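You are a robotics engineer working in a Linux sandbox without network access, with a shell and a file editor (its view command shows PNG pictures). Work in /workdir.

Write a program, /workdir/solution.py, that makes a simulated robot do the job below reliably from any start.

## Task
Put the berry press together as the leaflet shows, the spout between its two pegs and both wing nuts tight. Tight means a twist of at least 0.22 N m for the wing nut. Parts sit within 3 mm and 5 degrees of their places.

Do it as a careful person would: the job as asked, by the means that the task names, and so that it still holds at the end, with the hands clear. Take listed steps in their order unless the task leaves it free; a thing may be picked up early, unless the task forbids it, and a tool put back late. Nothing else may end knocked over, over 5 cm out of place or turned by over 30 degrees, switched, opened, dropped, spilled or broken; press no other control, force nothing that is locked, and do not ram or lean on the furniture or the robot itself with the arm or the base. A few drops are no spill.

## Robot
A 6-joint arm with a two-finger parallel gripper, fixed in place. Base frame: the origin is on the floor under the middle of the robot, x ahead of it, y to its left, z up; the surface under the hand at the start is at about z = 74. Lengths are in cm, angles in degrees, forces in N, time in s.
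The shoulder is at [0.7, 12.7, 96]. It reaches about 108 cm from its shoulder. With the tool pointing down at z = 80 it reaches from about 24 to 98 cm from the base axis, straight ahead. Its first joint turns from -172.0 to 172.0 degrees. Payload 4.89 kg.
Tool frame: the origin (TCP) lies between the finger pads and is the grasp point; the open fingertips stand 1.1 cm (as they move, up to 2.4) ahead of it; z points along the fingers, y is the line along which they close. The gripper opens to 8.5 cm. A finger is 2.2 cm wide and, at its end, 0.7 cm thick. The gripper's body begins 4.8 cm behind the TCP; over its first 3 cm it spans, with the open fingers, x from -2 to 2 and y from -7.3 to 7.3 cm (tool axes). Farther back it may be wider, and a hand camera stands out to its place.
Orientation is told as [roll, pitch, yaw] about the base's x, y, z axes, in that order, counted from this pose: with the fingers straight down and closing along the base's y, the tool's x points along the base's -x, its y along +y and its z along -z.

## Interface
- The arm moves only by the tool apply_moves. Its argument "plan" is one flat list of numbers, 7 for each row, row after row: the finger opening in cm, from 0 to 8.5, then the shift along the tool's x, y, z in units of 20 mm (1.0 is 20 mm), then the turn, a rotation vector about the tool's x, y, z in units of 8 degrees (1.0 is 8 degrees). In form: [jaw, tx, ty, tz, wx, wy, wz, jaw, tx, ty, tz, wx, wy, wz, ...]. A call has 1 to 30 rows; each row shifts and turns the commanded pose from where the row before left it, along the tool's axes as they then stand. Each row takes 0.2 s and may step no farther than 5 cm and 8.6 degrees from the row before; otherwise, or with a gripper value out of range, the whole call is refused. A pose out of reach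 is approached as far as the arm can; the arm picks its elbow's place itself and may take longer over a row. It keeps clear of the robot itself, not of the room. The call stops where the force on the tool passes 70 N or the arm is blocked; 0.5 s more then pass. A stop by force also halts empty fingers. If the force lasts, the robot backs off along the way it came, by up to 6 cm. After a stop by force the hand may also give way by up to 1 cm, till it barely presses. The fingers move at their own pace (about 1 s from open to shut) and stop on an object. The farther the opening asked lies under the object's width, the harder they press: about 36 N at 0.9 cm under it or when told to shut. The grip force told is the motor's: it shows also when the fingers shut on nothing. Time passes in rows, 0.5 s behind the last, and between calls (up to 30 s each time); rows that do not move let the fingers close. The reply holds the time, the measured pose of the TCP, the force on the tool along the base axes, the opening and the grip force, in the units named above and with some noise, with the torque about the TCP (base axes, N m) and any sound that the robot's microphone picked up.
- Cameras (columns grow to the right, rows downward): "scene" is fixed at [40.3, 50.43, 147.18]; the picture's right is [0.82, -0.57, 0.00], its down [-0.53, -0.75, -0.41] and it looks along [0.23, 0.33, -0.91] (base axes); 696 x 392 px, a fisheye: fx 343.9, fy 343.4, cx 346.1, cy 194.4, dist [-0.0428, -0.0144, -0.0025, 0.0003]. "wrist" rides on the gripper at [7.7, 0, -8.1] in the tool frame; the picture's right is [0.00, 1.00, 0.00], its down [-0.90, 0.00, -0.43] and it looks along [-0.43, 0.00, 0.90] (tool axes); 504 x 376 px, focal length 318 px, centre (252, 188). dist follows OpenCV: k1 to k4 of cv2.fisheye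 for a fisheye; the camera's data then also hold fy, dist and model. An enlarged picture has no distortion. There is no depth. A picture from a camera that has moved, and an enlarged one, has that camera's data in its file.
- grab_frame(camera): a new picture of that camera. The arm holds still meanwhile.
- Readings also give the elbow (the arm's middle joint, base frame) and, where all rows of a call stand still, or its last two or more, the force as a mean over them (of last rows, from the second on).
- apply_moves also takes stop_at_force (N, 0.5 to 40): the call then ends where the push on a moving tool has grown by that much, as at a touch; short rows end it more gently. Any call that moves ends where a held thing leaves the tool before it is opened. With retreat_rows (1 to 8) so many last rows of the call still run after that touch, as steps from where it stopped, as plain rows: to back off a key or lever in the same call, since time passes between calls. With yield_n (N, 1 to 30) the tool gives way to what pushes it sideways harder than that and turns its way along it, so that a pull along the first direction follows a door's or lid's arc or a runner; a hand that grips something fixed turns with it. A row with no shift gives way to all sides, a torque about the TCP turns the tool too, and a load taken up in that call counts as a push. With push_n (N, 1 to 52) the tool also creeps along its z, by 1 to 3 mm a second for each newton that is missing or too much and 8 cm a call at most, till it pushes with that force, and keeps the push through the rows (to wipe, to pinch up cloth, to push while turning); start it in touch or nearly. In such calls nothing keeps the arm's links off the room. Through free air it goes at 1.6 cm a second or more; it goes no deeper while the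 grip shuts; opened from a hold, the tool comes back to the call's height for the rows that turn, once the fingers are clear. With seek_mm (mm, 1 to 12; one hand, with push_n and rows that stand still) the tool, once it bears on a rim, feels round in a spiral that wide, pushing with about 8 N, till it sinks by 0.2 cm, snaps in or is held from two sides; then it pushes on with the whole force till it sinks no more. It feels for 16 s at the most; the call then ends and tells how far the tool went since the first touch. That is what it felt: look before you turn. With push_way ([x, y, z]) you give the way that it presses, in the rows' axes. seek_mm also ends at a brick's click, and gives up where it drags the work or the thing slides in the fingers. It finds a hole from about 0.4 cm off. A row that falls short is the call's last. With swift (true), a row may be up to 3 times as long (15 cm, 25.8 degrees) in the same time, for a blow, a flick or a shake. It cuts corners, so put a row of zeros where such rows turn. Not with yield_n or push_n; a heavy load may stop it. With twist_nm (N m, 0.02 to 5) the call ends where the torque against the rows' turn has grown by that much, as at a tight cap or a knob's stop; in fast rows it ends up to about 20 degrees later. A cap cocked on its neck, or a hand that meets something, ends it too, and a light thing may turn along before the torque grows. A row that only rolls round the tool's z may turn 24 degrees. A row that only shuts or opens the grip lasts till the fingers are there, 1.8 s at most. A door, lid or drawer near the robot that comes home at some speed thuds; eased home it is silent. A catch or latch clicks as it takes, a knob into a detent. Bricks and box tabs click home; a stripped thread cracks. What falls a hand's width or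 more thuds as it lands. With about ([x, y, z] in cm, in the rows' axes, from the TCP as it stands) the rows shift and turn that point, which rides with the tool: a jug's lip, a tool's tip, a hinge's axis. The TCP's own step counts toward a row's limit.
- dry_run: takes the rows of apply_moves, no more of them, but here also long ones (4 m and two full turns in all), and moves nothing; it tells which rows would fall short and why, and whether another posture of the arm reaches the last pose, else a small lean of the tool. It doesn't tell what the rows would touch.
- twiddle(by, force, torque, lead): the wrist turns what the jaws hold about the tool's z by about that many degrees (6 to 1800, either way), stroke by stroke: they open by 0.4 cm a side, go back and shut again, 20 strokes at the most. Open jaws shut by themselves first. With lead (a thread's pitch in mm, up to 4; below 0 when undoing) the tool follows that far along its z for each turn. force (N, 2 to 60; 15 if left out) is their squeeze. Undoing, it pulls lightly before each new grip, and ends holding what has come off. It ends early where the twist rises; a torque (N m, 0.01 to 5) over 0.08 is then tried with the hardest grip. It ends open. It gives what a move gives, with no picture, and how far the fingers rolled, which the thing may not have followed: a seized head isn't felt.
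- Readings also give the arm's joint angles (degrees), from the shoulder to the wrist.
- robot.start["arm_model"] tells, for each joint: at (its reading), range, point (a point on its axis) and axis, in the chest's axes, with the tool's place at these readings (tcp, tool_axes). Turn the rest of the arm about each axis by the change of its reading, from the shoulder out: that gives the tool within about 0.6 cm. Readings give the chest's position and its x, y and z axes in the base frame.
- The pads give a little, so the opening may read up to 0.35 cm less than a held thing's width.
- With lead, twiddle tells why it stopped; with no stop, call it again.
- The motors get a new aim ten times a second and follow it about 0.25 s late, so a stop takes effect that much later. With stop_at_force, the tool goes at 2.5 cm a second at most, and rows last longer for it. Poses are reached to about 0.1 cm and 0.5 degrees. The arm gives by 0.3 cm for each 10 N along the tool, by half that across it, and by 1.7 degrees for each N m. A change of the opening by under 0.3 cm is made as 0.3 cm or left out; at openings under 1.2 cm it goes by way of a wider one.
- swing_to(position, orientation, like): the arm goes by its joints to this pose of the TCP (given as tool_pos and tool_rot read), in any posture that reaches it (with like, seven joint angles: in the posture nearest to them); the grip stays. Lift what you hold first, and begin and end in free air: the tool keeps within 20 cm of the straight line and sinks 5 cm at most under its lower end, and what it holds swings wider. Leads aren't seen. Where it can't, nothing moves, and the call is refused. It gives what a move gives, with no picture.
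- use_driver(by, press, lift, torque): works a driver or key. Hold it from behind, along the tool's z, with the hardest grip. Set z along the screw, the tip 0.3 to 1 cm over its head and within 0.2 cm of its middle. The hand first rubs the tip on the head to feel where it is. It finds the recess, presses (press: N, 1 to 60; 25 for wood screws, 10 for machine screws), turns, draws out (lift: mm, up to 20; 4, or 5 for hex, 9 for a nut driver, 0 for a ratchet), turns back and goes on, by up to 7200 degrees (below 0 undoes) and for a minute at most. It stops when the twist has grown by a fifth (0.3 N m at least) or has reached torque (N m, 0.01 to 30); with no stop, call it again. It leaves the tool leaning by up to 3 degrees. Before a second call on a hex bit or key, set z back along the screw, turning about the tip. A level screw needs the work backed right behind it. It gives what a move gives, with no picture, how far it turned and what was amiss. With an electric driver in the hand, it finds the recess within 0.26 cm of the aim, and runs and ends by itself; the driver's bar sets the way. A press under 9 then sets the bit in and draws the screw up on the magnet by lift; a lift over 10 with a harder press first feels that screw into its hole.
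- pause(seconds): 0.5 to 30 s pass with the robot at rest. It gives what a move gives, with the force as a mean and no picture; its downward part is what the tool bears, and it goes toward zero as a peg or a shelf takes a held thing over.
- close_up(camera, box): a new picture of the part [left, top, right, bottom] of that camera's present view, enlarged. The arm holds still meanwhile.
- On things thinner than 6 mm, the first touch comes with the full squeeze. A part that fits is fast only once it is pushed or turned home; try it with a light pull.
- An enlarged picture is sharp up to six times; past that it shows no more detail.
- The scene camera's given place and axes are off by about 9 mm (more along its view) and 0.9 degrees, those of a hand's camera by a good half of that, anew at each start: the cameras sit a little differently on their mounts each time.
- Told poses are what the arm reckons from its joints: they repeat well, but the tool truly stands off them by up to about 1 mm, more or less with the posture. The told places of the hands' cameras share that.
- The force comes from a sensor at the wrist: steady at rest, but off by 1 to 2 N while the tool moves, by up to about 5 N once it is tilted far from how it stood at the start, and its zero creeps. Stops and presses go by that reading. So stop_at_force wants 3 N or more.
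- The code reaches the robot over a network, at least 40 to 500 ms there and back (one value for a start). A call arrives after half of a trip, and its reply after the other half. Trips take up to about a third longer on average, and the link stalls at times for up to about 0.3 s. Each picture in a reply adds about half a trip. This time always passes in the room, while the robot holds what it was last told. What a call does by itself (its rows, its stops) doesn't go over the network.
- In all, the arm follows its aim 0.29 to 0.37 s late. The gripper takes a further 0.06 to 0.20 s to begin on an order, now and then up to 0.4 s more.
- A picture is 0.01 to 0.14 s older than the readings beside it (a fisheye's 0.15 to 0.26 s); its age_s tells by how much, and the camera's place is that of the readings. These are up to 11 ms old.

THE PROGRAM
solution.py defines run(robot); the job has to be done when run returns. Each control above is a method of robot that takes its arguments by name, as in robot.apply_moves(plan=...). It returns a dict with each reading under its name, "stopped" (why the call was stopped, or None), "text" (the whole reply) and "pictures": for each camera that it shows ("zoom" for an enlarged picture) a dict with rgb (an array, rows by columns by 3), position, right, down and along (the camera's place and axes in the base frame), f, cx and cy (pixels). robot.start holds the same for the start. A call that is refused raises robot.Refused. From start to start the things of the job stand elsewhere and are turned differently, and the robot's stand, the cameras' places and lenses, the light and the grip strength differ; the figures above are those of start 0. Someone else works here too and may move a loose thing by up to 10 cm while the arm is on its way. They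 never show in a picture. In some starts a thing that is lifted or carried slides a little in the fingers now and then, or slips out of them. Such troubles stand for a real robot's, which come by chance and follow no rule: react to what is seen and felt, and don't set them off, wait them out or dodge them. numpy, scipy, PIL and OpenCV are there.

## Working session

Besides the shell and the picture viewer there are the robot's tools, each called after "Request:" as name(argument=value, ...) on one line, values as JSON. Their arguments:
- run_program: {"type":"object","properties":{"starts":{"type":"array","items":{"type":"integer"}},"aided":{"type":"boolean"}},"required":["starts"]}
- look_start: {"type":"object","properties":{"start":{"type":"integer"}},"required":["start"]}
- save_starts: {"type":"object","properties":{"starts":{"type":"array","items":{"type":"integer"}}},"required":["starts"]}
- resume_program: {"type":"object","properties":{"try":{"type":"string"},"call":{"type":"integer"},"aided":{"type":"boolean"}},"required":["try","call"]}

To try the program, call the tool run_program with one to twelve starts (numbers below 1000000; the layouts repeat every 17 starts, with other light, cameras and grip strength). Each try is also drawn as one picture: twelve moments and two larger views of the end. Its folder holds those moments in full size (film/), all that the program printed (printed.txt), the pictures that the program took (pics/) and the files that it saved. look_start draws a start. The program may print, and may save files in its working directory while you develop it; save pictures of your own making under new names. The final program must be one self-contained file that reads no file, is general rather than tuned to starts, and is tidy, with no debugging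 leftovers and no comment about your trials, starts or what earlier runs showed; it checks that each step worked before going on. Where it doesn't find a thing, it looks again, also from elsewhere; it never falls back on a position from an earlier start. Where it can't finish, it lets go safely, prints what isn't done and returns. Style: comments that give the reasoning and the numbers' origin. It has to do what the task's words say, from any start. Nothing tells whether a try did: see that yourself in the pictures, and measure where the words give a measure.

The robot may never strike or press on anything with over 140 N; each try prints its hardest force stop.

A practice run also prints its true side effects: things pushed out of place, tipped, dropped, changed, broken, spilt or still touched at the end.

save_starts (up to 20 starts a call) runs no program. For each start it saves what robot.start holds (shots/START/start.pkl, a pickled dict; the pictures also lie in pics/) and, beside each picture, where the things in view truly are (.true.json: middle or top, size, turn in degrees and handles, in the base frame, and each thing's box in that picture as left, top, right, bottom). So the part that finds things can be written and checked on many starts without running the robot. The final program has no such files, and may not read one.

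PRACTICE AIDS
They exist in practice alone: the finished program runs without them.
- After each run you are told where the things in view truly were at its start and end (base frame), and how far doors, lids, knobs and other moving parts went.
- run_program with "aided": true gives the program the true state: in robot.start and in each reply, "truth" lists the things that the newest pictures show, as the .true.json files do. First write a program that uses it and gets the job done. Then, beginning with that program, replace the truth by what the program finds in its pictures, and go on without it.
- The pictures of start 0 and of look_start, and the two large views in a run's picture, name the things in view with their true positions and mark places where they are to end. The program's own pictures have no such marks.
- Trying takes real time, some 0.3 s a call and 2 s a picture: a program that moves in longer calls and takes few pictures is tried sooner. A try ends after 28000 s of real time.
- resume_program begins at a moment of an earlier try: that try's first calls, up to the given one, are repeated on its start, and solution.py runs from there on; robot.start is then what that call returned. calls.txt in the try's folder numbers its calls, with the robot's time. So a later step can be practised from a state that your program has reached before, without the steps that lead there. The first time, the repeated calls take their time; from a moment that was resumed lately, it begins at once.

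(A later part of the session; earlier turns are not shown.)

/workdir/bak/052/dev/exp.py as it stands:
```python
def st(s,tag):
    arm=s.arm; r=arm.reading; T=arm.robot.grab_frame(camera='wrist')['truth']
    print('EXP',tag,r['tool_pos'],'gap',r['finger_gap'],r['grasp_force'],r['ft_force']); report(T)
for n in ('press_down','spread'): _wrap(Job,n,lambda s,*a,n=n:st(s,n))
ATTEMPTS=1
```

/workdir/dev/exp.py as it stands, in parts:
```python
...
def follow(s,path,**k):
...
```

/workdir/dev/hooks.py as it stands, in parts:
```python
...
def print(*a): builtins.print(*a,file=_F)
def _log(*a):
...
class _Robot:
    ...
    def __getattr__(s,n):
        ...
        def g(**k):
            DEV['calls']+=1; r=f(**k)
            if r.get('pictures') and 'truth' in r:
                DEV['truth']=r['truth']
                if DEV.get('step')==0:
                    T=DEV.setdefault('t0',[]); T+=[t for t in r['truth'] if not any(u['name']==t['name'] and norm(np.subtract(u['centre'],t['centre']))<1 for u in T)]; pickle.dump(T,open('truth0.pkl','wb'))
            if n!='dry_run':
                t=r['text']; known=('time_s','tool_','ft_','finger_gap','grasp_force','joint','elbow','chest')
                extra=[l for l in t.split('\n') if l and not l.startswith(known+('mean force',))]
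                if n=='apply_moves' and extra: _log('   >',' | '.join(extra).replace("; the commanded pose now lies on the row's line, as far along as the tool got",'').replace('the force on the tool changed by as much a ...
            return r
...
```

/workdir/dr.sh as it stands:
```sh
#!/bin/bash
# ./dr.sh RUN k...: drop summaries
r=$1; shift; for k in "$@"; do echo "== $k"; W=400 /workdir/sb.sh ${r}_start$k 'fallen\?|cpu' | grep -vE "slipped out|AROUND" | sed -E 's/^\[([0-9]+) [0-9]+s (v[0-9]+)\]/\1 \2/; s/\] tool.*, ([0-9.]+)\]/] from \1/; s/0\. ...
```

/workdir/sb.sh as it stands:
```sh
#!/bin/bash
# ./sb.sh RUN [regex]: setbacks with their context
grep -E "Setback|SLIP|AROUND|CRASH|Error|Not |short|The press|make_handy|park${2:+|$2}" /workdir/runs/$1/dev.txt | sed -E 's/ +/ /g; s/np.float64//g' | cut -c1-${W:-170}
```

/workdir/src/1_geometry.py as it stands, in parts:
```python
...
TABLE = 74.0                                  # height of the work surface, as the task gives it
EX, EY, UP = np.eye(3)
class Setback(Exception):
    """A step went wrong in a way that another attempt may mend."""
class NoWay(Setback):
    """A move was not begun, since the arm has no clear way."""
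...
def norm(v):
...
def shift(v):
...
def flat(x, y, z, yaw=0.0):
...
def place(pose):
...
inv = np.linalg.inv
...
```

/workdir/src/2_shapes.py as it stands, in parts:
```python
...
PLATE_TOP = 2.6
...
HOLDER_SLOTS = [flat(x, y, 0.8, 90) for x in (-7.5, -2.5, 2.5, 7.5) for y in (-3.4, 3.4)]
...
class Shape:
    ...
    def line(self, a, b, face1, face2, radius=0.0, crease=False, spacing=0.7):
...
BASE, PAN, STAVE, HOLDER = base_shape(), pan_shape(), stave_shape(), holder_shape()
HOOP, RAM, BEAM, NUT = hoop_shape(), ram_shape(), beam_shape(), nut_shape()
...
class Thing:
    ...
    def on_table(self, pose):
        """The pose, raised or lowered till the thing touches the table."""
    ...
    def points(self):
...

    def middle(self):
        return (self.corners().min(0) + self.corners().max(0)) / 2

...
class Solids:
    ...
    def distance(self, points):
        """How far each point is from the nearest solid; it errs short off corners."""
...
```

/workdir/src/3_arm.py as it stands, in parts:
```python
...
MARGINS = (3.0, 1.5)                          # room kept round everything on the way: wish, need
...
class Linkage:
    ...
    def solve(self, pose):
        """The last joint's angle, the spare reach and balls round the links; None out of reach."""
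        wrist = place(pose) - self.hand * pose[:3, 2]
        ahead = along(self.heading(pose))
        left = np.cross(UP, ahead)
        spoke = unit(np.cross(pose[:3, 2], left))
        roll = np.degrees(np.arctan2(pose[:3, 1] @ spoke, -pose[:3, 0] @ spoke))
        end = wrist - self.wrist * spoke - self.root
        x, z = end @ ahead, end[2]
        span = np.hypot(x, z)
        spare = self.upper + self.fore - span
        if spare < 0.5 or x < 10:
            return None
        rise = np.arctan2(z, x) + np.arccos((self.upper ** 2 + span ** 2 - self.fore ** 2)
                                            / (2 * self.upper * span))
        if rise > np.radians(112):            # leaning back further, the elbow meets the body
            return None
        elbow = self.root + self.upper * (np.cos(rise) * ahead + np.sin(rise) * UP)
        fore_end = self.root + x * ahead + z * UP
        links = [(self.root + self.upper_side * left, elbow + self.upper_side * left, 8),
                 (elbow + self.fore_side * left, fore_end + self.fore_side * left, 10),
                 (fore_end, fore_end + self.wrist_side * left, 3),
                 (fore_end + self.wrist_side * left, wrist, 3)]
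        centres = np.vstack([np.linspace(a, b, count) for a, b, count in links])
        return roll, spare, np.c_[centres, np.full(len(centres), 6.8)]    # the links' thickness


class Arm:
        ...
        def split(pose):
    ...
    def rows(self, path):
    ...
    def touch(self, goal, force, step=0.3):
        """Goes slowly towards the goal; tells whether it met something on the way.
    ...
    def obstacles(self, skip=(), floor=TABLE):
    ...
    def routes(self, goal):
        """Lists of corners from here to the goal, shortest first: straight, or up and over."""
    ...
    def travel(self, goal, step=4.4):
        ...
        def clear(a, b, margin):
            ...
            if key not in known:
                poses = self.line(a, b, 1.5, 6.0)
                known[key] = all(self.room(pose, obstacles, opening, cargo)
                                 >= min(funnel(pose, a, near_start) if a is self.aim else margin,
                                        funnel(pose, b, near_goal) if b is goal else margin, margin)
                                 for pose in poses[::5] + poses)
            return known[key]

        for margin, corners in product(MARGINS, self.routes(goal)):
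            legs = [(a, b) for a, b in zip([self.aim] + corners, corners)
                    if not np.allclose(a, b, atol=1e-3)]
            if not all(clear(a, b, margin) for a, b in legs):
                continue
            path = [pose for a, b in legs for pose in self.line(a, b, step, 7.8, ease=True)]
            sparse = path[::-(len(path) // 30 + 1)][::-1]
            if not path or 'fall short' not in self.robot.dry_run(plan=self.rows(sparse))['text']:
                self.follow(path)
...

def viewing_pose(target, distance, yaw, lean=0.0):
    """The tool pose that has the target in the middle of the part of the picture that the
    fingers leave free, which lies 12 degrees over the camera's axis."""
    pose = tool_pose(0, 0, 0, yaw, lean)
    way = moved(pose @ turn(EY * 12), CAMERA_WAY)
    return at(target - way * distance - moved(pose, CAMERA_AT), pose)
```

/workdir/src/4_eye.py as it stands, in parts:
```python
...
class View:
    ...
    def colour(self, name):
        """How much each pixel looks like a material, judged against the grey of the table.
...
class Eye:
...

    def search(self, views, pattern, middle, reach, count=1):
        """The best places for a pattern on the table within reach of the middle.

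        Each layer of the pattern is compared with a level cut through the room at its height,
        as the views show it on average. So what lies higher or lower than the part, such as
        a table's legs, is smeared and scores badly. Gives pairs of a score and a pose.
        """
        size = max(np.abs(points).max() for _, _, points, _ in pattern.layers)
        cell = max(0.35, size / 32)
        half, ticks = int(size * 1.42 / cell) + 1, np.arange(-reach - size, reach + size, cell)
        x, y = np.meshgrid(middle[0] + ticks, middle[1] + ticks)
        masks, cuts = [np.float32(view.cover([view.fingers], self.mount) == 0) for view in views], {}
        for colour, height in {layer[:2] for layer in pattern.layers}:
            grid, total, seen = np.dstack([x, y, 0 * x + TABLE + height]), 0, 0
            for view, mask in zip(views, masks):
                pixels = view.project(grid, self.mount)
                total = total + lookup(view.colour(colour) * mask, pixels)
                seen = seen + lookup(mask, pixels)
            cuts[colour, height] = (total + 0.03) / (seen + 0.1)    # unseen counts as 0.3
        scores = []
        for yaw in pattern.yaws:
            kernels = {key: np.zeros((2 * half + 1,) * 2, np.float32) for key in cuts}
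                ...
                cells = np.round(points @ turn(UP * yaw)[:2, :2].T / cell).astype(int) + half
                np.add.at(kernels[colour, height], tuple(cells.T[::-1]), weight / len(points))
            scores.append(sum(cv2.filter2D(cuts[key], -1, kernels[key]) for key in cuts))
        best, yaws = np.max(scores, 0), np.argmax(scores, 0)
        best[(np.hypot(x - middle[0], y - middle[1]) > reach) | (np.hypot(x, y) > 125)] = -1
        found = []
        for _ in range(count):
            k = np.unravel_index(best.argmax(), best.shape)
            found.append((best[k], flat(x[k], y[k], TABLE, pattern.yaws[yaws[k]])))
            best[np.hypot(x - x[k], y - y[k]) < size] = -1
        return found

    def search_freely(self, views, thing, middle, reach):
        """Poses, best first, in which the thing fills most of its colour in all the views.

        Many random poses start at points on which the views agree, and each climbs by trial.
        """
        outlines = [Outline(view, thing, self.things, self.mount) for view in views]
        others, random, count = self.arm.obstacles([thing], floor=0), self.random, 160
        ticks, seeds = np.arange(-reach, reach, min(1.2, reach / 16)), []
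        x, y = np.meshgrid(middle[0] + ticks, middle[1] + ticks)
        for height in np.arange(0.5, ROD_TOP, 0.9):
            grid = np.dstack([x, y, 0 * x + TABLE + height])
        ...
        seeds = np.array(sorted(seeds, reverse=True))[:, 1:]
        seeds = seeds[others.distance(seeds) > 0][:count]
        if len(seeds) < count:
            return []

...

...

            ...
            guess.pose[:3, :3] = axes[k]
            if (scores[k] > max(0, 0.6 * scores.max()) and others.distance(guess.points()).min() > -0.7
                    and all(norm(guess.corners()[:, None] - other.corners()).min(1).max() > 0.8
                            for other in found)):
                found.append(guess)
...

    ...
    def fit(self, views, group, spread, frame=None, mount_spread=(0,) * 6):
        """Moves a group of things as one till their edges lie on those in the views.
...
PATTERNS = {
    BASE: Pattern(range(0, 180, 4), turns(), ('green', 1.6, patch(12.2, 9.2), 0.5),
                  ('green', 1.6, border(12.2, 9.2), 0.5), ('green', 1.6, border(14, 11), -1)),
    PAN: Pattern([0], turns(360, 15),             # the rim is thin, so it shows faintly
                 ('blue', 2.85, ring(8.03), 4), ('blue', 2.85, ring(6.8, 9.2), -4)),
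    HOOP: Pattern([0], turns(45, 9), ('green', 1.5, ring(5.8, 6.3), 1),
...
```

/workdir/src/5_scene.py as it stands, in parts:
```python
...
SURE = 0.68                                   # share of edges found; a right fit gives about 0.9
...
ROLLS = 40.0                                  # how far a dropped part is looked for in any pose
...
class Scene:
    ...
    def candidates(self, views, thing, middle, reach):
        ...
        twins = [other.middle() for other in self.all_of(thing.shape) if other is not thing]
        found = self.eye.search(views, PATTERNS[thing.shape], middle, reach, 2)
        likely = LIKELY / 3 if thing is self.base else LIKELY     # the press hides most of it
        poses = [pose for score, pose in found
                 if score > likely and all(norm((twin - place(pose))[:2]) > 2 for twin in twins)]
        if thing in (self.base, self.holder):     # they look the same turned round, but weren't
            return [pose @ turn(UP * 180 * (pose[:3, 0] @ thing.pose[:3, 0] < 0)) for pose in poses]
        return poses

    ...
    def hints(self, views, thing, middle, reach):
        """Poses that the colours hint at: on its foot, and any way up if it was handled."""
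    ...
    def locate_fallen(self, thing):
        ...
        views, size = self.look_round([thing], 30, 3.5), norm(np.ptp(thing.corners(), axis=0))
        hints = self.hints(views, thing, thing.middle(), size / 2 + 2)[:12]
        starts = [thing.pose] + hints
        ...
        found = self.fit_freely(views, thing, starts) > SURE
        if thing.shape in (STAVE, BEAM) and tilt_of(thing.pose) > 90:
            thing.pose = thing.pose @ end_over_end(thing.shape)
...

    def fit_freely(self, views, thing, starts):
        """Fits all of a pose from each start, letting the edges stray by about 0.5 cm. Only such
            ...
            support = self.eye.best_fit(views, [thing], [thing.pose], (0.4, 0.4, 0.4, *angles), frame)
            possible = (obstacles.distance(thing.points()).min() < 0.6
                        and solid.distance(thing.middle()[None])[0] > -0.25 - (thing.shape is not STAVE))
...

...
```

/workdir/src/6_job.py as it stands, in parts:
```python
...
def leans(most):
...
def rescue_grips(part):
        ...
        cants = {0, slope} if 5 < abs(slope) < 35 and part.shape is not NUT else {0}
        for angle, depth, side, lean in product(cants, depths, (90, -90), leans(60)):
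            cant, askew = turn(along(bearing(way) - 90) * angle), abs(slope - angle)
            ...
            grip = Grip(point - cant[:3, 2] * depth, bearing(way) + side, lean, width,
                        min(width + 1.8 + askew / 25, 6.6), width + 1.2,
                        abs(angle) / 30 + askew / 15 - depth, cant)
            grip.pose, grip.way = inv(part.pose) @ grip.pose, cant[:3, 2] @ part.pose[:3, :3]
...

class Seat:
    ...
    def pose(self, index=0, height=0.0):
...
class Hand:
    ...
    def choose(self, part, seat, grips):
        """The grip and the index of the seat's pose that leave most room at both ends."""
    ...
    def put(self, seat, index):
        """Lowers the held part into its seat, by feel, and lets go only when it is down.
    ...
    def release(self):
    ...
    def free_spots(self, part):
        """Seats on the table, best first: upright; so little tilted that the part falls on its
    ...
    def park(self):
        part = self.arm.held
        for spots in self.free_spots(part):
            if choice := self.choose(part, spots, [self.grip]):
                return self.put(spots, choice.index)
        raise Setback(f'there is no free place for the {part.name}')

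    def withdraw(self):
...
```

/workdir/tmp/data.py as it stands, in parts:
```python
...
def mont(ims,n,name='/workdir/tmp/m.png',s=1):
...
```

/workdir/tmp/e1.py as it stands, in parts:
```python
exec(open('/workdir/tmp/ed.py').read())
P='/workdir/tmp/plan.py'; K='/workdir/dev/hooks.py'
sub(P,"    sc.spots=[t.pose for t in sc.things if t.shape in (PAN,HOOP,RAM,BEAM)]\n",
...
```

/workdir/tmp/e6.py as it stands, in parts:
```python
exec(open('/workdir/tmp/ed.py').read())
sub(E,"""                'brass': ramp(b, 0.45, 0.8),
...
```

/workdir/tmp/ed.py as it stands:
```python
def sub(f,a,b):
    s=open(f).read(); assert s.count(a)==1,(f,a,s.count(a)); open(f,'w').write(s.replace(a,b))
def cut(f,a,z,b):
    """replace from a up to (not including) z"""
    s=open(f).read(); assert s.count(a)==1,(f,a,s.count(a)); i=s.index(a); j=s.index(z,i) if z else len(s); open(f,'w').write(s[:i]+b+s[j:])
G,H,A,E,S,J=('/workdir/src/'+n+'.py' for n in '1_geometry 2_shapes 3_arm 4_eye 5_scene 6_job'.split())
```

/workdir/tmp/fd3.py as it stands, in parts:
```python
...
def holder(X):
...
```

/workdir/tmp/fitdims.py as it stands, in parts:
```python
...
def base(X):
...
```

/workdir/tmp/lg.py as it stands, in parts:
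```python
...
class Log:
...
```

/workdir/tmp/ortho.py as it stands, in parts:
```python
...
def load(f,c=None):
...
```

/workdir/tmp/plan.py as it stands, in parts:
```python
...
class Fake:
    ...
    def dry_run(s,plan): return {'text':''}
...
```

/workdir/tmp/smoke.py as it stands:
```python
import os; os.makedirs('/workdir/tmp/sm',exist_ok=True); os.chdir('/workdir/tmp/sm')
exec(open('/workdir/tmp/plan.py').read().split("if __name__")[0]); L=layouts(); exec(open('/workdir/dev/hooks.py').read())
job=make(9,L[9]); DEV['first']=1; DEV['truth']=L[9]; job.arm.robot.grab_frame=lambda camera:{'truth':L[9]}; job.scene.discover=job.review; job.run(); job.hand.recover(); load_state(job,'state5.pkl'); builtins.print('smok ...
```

```bash
cd /workdir && python3 -c "
import pickle,numpy as np
np.set_printoptions(suppress=True,precision=2)
for k in (0,3):
    s=pickle.load(open(f'shots/{k}/start.pkl','rb')); m=s['arm_model']; print(s['joint angles'],s['tool_rot']); print(m['range']); 
print(np.array(m['axis']))"; grep -E "joint 5" runs/068_start7/dev.txt | cut -c1-260 | head -3; grep -E "  grip " runs/068_start3/dev.txt | tail -1;  sed -n '/make_handy/,$p' runs/068_start7/dev.txt | head -22 | cut -c1-150
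```

```text
[22.6, -5.5, 0.0, 102.3, 96.9, 90.0, 22.6] [0.0, 0.0, 0.0]
[[-170.0, 170.0], [-95.0, 112.0], [0.0, 0.0], [2.0, 164.0], [-66.0, 273.0], [-170.0, 170.0], [-175.0, 175.0]]
[32.8, -0.6, 0.0, 111.0, 110.4, 90.0, 32.8] [0.0, 0.0, 0.0]
[[-170.0, 170.0], [-95.0, 112.0], [0.0, 0.0], [2.0, 164.0], [-66.0, 273.0], [-170.0, 170.0], [-175.0, 175.0]]
[[ 0.    0.    1.  ]
 [-0.54  0.84  0.  ]
 [ 0.    0.    0.  ]
 [-0.54  0.84  0.  ]
 [ 0.54 -0.84  0.  ]
 [-0.84 -0.54  0.  ]
 [-0.   -0.   -1.  ]]
[298 525s v60]    > out of reach, approached as far as the arm can: row 1 (row 1: joint 5 at its end (1 is at the shoulder); short by 0.3 cm and 1.0 degrees) [30.74, 62.68, 86.82] [-4.6, 2.5, 2.5] -0.13 3.81
[437 760s v90]   grip (1.0, 17, -15) cost -1.0 at [37.3 41.2 81.1]
[236 469s v57] make_handy stave
[236 469s v57] take stave
[241 485s v58]   fit83 stave 0.90 by [ 0.12  0.03 -0.  ] [ 0.   0.  -0.2] err(-0.02,-0.09,0.06 w-0.2 t87.3/93)
[248 497s v58]   grip (3.8, 16, 0) cost -0.5 at [43.1 47.8 80.3]
[248 497s v58] put 1
[248 497s v58] aim_at 1
[297 525s v60]   fit84 stave 0.90 by [-0.02  0.06 -0.44] [ 0.2 -0.8  0. ] err(-0.23,0.14,0.26 w-0.3 t178.9/1)
[297 525s v60]   fit85 stave 1.00 by [ 0.18 -0.04 -0.1 ] [-0.1 -1.6 -0. ] err(0.02,-0.01,0.18 w-0.3 t177.3/1)
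[298 525s v60]    > out of reach, approached as far as the arm can: row 1 (row 1: joint 5 at its end (1 is at the shoulder); short by 0.3 cm and 1.0 d
Setback: the arm stopped short (out of reach).
[298 527s v60] recover
[298 527s v60] park
[298 527s v60] put 1
[298 527s v60] aim_at 1
[302 530s v62]   fit86 stave 0.90 by [-0.    0.02 -0.02] [-0.  -0.2  0. ] err(-0.22,0.23,0.22 w-0.1 t179.7/0)
[302 530s v62]   fit87 stave 0.97 by [ 0.04 -0.01 -0.01] [-0.4 -2.3 -0.1] err(-0.05,0.12,0.23 w-0.2 t177.4/0)
[302 530s v62]   load [-4.8, 2.6, 1.4] 33.0 3.81
[307 537s v62]    > stopped in row 8: FORCE [30.78, 62.57, 83.86] [-4.3, 2.3, 2.5] -0.13 3.81
[312 545s v62] AROUND [('stave', 32.4, 61.9, 79.5, 67.0, 0)]
[312 545s v62] locate base
[323 570s v65]   fit88 base 0.79 by [-0.02 -0.    0.  ] [-0.  0. -0.] err(-0.17,-0.14,-0.02 w0.0 t0.0/0)
[323 570s v65] locate stave holder
```

```bash
cd /workdir && cat > tmp/e7.py <<'EOF'
exec(open('/workdir/tmp/ed.py').read())
sub(A,"""        if spare < 0.5 or x < 10:
            return None
""","""        if spare < 0.5 or x < 10:
            return None
        if abs(pose[:3, 2] @ left) > 0.93:    # pointing sideways, the wrist flips or is at its end
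            return None
""")
cut(A,"        for margin, corners in product(MARGINS","def viewing_pose(",
'''        def paths():
            for margin, corners in product(MARGINS, self.routes(goal)):
                legs = [(a, b) for a, b in zip([self.aim] + corners, corners)
                        if not np.allclose(a, b, atol=1e-3)]
                if all(clear(a, b, margin) for a, b in legs):
                    yield [pose for a, b in legs for pose in self.line(a, b, step, 7.8, ease=True)]

        for path in islice(paths(), 80):
            sparse = path[::-(len(path) // 30 + 1)][::-1]
            if not path or 'fall short' not in self.robot.dry_run(plan=self.rows(sparse))['text']:
                self.follow(path)
                return
        raise NoWay('there is no clear way for the arm')


''')
sub(E,"def search(self, views, pattern, middle, reach, count=1):","def search(self, views, pattern, middle, reach, count=1, floor=TABLE):")
sub(E,"np.dstack([x, y, 0 * x + TABLE + height]), 0, 0","np.dstack([x, y, 0 * x + floor + height]), 0, 0")
sub(E,"flat(x[k], y[k], TABLE, pattern","flat(x[k], y[k], floor, pattern")
sub(E,"self.arm.obstacles([thing], floor=0), self.random, 160","self.arm.obstacles([thing]), self.random, 160")
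sub(E,"""        seeds = seeds[others.distance(seeds) > 0][:count]
""","""        room = others.distance(seeds)         # it rests on something, so some of it is near that
        seeds = seeds[(room > 0) & (room < 4)][:count]
""")
sub(E,"""            if (scores[k] > max(0, 0.6 * scores.max()) and others.distance(guess.points()).min() > -0.7
""","""            if (scores[k] > max(0, 0.6 * scores.max())
                    and -0.7 < others.distance(guess.points()).min() < 1.5
""")
sub(S,"""        found = self.eye.search(views, PATTERNS[thing.shape], middle, reach, 2)
""","""        found = self.eye.search(views, PATTERNS[thing.shape], middle, reach, 2)
        if thing.handled and norm((place(self.base.pose) - thing.middle())[:2]) < ROLLS:
            found += self.eye.search(views, PATTERNS[thing.shape], place(self.base.pose), 12,
                                     floor=TABLE + PLATE_TOP + 0.4)     # on the plate or its pegs
            found.sort(key=lambda result: -result[0])
""")
cut(S,"        hints = self.hints(views, thing, thing.middle(), size / 2 + 2)[:12]","        if thing.shape in (STAVE, BEAM) and tilt_of",
'''        starts = [thing.pose] + self.hints(views, thing, thing.middle(), size / 2 + 2)[:12]
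        if thing.shape is STAVE:              # it may have dropped back into a slot
            starts += [self.holder.pose @ slot for slot in HOLDER_SLOTS]
        else:                                 # its turn is told only once the rest fits
            self.fit_freely(views, thing, starts)
            starts = [thing.pose @ variant for variant in PATTERNS[thing.shape].variants]
        found = self.fit_freely(views, thing, starts) > SURE
''')
sub(J,"        for angle, depth, side, lean in product(cants, depths, (90, -90), leans(60)):",
"        for angle, depth, side, lean, spare in product(cants, depths, (90, -90), leans(60), (1.8, 0.6)):")
sub(J,"""min(width + 1.8 + askew / 25, 6.6), width + 1.2,
                        abs(angle) / 30 + askew / 15 - depth, cant)""","""min(width + spare + askew / 25, 6.6), width + 1.2,
                        abs(angle) / 30 + askew / 15 - depth - spare, cant)""")
sub(J,"""        part = self.arm.held
        for spots in self.free_spots(part):
            if choice := self.choose(part, spots, [self.grip]):
                return self.put(spots, choice.index)
        raise Setback(f'there is no free place for the {part.name}')
""","""        \"\"\"Puts the held part on a free spot, or failing that on whatever is under it.\"\"\"
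        arm, part = self.arm, self.arm.held
        for spots in self.free_spots(part):
            if choice := self.choose(part, spots, [self.grip]):
                with suppress(NoWay):
                    return self.put(spots, choice.index)
        arm.touch(shift(-UP * 0.5) @ part.on_table(part.pose) @ inv(arm.hold), 6)
        self.release()
""")
sub('/workdir/dev/hooks.py',"            if n!='dry_run':","            if n=='dry_run' and 'fall short' in r['text']: _log('   DRY',r['text'][:200].replace('\\n',' '))\n            if n!='dry_run':")
EOF
python3 tmp/e7.py; python3 tmp/t_f.py 068_start11:32:26 067_start11:29:26 067_start7:146:140 067_start3:60:54; for k in 4 12 15 1 8 9; do python3 -c "import pickle;print($k,[pickle.load(open(f'runs/059_start$k/state{s}.pkl','rb'))['calls'] for s in (11,12,13)])"; done; for d in runs/059_*; do echo -n "$(grep -c dry_run $d/calls.txt) "; awk '{if($4=="dry_run"){n++; if(n>m)m=n}else n=0}END{print m}' $d/calls.txt; done | tr '\n' ';'
```

```text
far [(array([65.55, 29.48, 78.04]), 0), (array([64.37, 31.84, 81.99]), 174), (array([64.36, 30.31, 82.09]), 174)]
068_start11:32:26 support 0.38 2 068_start11:32:26 support 0.62 24 False [66.26 30.88 78.53] 7 ([63.7, 30.9, 79.0], 7) 22s
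far [(array([65.21, 29.48, 78.04]), 0), (array([65.47, 32.22, 78.38]), 6), (array([66.22, 31.78, 78.42]), 7)]
067_start11:29:26 support 0.38 2 067_start11:29:26 support 0.62 24 False [64.85 31.59 78.65] 7 ([63.4, 31.0, 79.0], 7) 23s
far [(array([29.26, 44.27, 77.57]), 87), (array([29.38, 44.18, 77.71]), 93), (array([29.02, 43.97, 78.4 ]), 91)]
067_start7:146:140 support 0.8 21 True [29.39 44.32 77.24] 90 ([29.5, 44.5, 77.3], 90) 8s
   level 0 72 240 (np.float64(5.1), (3.8, -20, 15), np.float64(5.6)) 1s
far [(array([43.49, 55.82, 82.46]), 4), (array([43.44, 55.91, 83.2 ]), 7), (array([43.3 , 56.12, 83.23]), 9)]
067_start3:60:54 support 0.89 9 True [43.59 55.77 80.37] 0 ([43.6, 55.8, 80.3], 0) 5s
4 [430, 503, 540]
12 [388, 428, 475]
15 [699, 733, 772]
1 [454, 493, 530]
8 [381, 417, 451]
9 [432, 473, 510]
95 1;111 1;90 1;261 3;406 317;104 1;97 1;99 1;
```

```bash
cd /workdir && awk '{if($4=="dry_run"){n++; if(n==1)s=$1}else {if(n>3)print s,n; n=0}}' runs/059_start15/calls.txt; grep -E "^\[([0-9]+) " runs/059_start15/dev.txt | awk '{c=substr($1,2)+0; if(c-p>100){print pl; print $0}; p=c; pl=$0}' | cut -c1-140; cat > tmp/t_p.py <<'EOF'
exec(open('/workdir/tmp/t_f.py').read().split("for arg in")[0])
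L=Log('067_start11'); ks=[i for i,f in enumerate(L.d['fits']) if f['views'][-1]==29]; f,V,G=L.fit(ks[0],False); th=G[0]
mont([np.uint8(v.image) for v in V]+[np.uint8(np.dstack([v.colour('blue')*255]*3)) for v in V],3,s=.6)
EOF
python3 tmp/t_p.py
```

```text
95 317
[94 181s v25] locate stave holder
[414 284s v27]   fit15 stave holder+ 0.88 by [-0.32  0.02  0.  ] [0.  0.  1.3] err(0.08,0.07,0.00 w0.3 t0.0/0)
```

View /workdir/tmp/m.png

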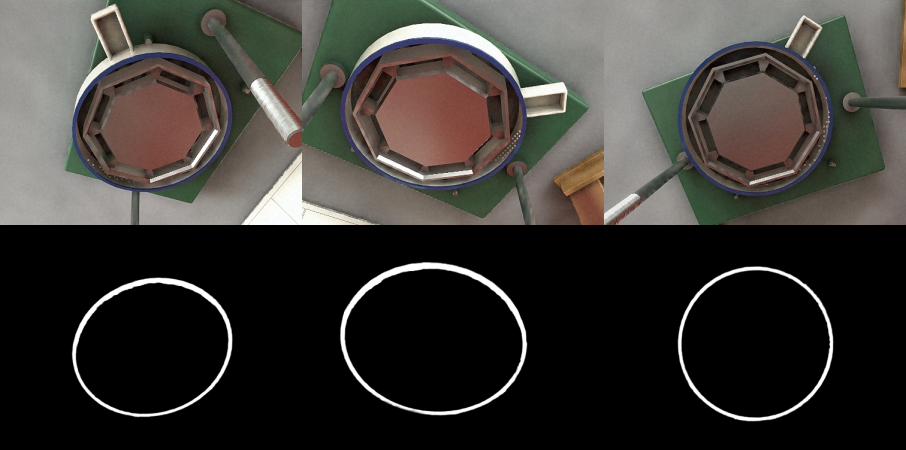

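```bash
cd /workdir && cat > tmp/e8.py <<'EOF'
exec(open('/workdir/tmp/ed.py').read())
sub(H,"""    def middle(self):
""","""    def distance(self, solids):
        return solids.distance(np.vstack([self.points(), self.corners()])).min()

    def middle(self):
""")
sub(E,"""            if (scores[k] > max(0, 0.6 * scores.max())
                    and -0.7 < others.distance(guess.points()).min() < 1.5
""","""            if (scores[k] > max(0, 0.6 * scores.max()) and -1 < guess.distance(others) < 1.5
""")
sub(S,"possible = (obstacles.distance(thing.points()).min() < 0.6","possible = (thing.distance(obstacles) < 0.6")
EOF
python3 tmp/e8.py; python3 tmp/t_f.py 068_start11:32:26 067_start11:29:26; (cat dev/drop.py; echo "STEPS,SHARE,TILTS,SALT=(11,12,13,14),0.2,(40,55),0") > dev/exp.py;  python3 tmp/smoke.py; ./res.sh 059_start12 11 14 dev/exp.py
```

```text
far [(array([65.55, 29.48, 78.04]), 0), (array([64.37, 31.84, 81.99]), 174), (array([64.36, 30.31, 82.09]), 174)]
068_start11:32:26 support 0.38 2 068_start11:32:26 support 0.73 24 True [63.55 30.7  78.69] 6 ([63.7, 30.9, 79.0], 7) 20s
far [(array([65.21, 29.48, 78.04]), 0), (array([65.47, 32.22, 78.38]), 6), (array([66.22, 31.78, 78.42]), 7)]
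067_start11:29:26 support 0.81 2 067_start11:29:26 support 0.81 24 True [63.3  30.87 78.65] 7 ([63.4, 31.0, 79.0], 7) 23s
smoke ok 4490
resume 059_start12 call 388
```

Request:
resume_program(try="059_start12", call=388, aided=true)

```text
start 12: the program ran to its end; ended at 1218 s after 267 calls; force stops 0; side effects: none; picture: runs/069_start12/film.png
truly, at the start (base frame, cm): juice pan middle [78.9, -38.5, 75.4], turned -93.0 degrees; press stave middle [57.8, 23.0, 80.3], turned -30.0 degrees; press stave middle [55.3, 18.6, 80.3], turned -30.0 degrees; press stave middle [52.9, 14.3, 80.3], turned -30.0 degrees; press stave middle [50.4, 10.0, 80.3], turned -30.0 degrees; press stave middle [63.7, 19.6, 80.3], turned -30.0 degrees; press stave middle [61.2, 15.3, 80.3], turned -30.0 degrees; press stave middle [58.8, 10.9, 80.3], turned -30.0 degrees; press stave middle [56.3, 6.6, 80.3], turned -30.0 degrees; basket hoop middle [81.4, 14.3, 75.1], turned 21.0 degrees; press ram middle [81.7, 33.2, 80.0], turned -5.0 degrees; press beam middle [67.7, -51.4, 75.1], turned -2.0 degrees; stave holder middle [57.0, 14.8, 75.4], turned -120.0 degrees; berry press base middle [64.5, -13.5, 84.8], turned -90.0 degrees
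truly, at the end (base frame, cm): juice pan middle [62.7, -13.5, 78.0], turned -90.0 degrees; press stave middle [60.4, -9.5, 82.5], turned -134.0 degrees; press stave middle [64.5, -7.8, 82.5], turned -179.0 degrees; press ram middle [107.2, 35.2, 77.3], turned -149.0 degrees
```

```bash
cd /workdir && sed -i 's/; s\/0\\.(\[0-9\])\/.\\1\/g//; s/fallen\\?|cpu/fallen\\?|cpu|DRY/' dr.sh; ./dr.sh 069 12; ./res.sh 059_start1 11 14 dev/exp.py
```

```text
== 12
411 v3 SLIP ram [90.6 33.2 78. ] from 99.55
441 v12 fallen? False [101.6 34.5 79.2] err(0.10,0.05,0.10 w-0.0 t107.9/107)
450 v15 fallen? True [101.7 34.6 79.2] err(0.16,0.10,0.21 w0.0 t106.7/107)
450 v15 make_handy ram
Setback: there is no way to hold the ram.
479 v24 fallen? True [101.6 34.5 79.2] err(0.11,0.04,0.27 w0.0 t106.1/107)
479 v24 make_handy ram
Setback: there is no way to hold the ram.
508 v33 fallen? True [101.7 34.5 79.2] err(0.13,0.07,0.07 w-0.0 t107.8/107)
537 v42 fallen? False [101.4 34.4 79.2] err(-0.12,0.01,0.15 w0.0 t107.2/107)
546 v45 fallen? True [101.6 34.5 79.2] err(0.12,0.07,0.25 w-0.0 t106.2/107)
575 v54 fallen? False [101.6 34.5 79.2] err(0.10,0.04,0.10 w0.0 t107.9/107)
584 v57 fallen? True [101.6 34.5 79.2] err(0.11,0.05,0.27 w-0.0 t106.1/107)
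613 v66 fallen? False [101.7 34.5 79.2] err(0.11,0.05,0.07 w0.0 t108.0/107)
622 v69 fallen? True [101.6 34.5 79.2] err(0.10,0.07,0.18 w-0.0 t106.9/107)
651 v78 fallen? True [101.6 34.5 79.2] err(0.13,0.08,0.21 w0.0 t106.8/107)
Not done: put the ram in, put the beam on, run the wing nuts on, tighten the wing nuts, look it over.
cpu 89s
resume 059_start1 call 454
```

Request:
resume_program(try="059_start1", call=454, aided=true)

```text
start 1: the program ran to its end; ended at 1392 s after 380 calls; force stops 0; side effects: none; picture: runs/070_start1/film.png
truly, at the start (base frame, cm): juice pan middle [56.1, -51.0, 75.4], turned -91.0 degrees; press stave middle [54.8, 9.1, 80.3], turned -31.0 degrees; press stave middle [52.3, 4.8, 80.3], turned -31.0 degrees; press stave middle [49.7, 0.5, 80.3], turned -31.0 degrees; press stave middle [47.2, -3.8, 80.3], turned -31.0 degrees; press stave middle [60.7, 5.7, 80.3], turned -31.0 degrees; press stave middle [58.1, 1.4, 80.3], turned -31.0 degrees; press stave middle [55.6, -2.9, 80.3], turned -31.0 degrees; press stave middle [53.0, -7.2, 80.3], turned -31.0 degrees; basket hoop middle [82.9, -2.0, 75.1], turned -20.0 degrees; press ram middle [83.8, 15.7, 80.0], turned 17.0 degrees; press beam middle [60.8, -63.8, 75.1], turned 2.0 degrees; wing nut middle [52.1, -75.9, 75.2], turned 32.0 degrees; stave holder middle [53.9, 1.0, 75.4], turned -121.0 degrees
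truly, at the end (base frame, cm): juice pan middle [57.7, -28.5, 78.0], turned -90.0 degrees; press stave middle [53.8, -28.5, 82.5], turned 89.0 degrees; press stave middle [55.5, -24.5, 82.5], turned 44.0 degrees; press stave middle [63.5, -32.5, 82.5], turned -136.0 degrees; press stave middle [59.4, -22.8, 82.5], turned 179.0 degrees; press stave middle [55.5, -32.6, 82.5], turned -46.0 degrees; press stave middle [63.5, -24.4, 82.5], turned -46.0 degrees; press stave middle [65.2, -28.5, 82.5], turned -91.0 degrees; press stave middle [59.5, -34.3, 82.5], turned 179.0 degrees; basket hoop middle [59.6, -28.6, 87.2], turned -91.0 degrees; press ram middle [103.8, 16.0, 77.1], turned 152.0 degrees; press beam middle [60.8, -63.8, 75.1], turned 2.0 degrees; wing nut middle [52.1, -75.9, 75.2], turned 32.0 degrees
```

```bash
cd /workdir && ./dr.sh 070 1
```

```text
== 1
476 v3 SLIP ram [90. 15.7 77.1] from 92.13
506 v12 fallen? True [98.1 16.2 79.3] err(0.04,0.02,0.29 w-0.0 t108.2/109)
506 v12 make_handy ram
Setback: there is no way to hold the ram.
535 v21 fallen? True [98.1 16.2 79.3] err(-0.01,0.02,0.30 w0.0 t108.2/109)
535 v21 make_handy ram
Setback: there is no way to hold the ram.
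564 v30 fallen? True [98.1 16.1 79.3] err(0.03,0.01,0.30 w0.0 t108.2/109)
593 v39 fallen? True [98.1 16.2 79.2] err(0.04,0.02,0.27 w-0.0 t108.1/109)
622 v48 fallen? False [98.1 16.2 79.3] err(-0.04,0.00,0.30 w-0.0 t108.3/109)
631 v51 fallen? False [98.1 16.2 79.3] err(0.00,0.01,0.30 w0.0 t108.5/109)
640 v54 fallen? False [98.1 16.2 79.3] err(-0.03,0.02,0.30 w0.0 t108.3/109)
688 v69 fallen? False [54.7 5.5 74.3] err(-48.90,-10.23,3.19 w-0.0 t3.5/109)
697 v72 fallen? True [98.1 16.2 79.2] err(0.04,0.03,0.26 w-0.0 t108.1/109)
726 v81 fallen? False [98.1 16.2 79.2] err(0.02,0.04,0.27 w-0.0 t108.1/109)
735 v84 fallen? False [98.1 16.1 79.3] err(0.02,0.00,0.30 w-0.0 t108.5/109)
744 v87 fallen? False [98.1 16.1 79.3] err(-0.01,0.00,0.29 w-0.0 t108.4/109)
792 v102 fallen? False [55.2 6.1 74.2] err(-48.48,-9.71,3.05 w-0.0 t1.8/109)
801 v105 fallen? True [98.1 16.3 79.3] err(0.04,0.05,0.28 w0.0 t108.2/109)
830 v114 fallen? True [98.1 16.2 79.3] err(0.05,0.04,0.28 w0.0 t108.1/109)
Not done: put the ram in, put the beam on, run the wing nuts on, tighten the wing nuts, look it over.
cpu 130s
```

```bash
cd /workdir && cat build.sh && wc -l src/*.py
```

```text
#!/bin/bash
# ./build.sh [extra files...] : concatenates the sources (and development extras) into solution.py
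cd /workdir; cat src/[0-9]_*.py "$@" > solution.py
  114 src/1_geometry.py
  257 src/2_shapes.py
  306 src/3_arm.py
  405 src/4_eye.py
  288 src/5_scene.py
  572 src/6_job.py
 1942 total
```

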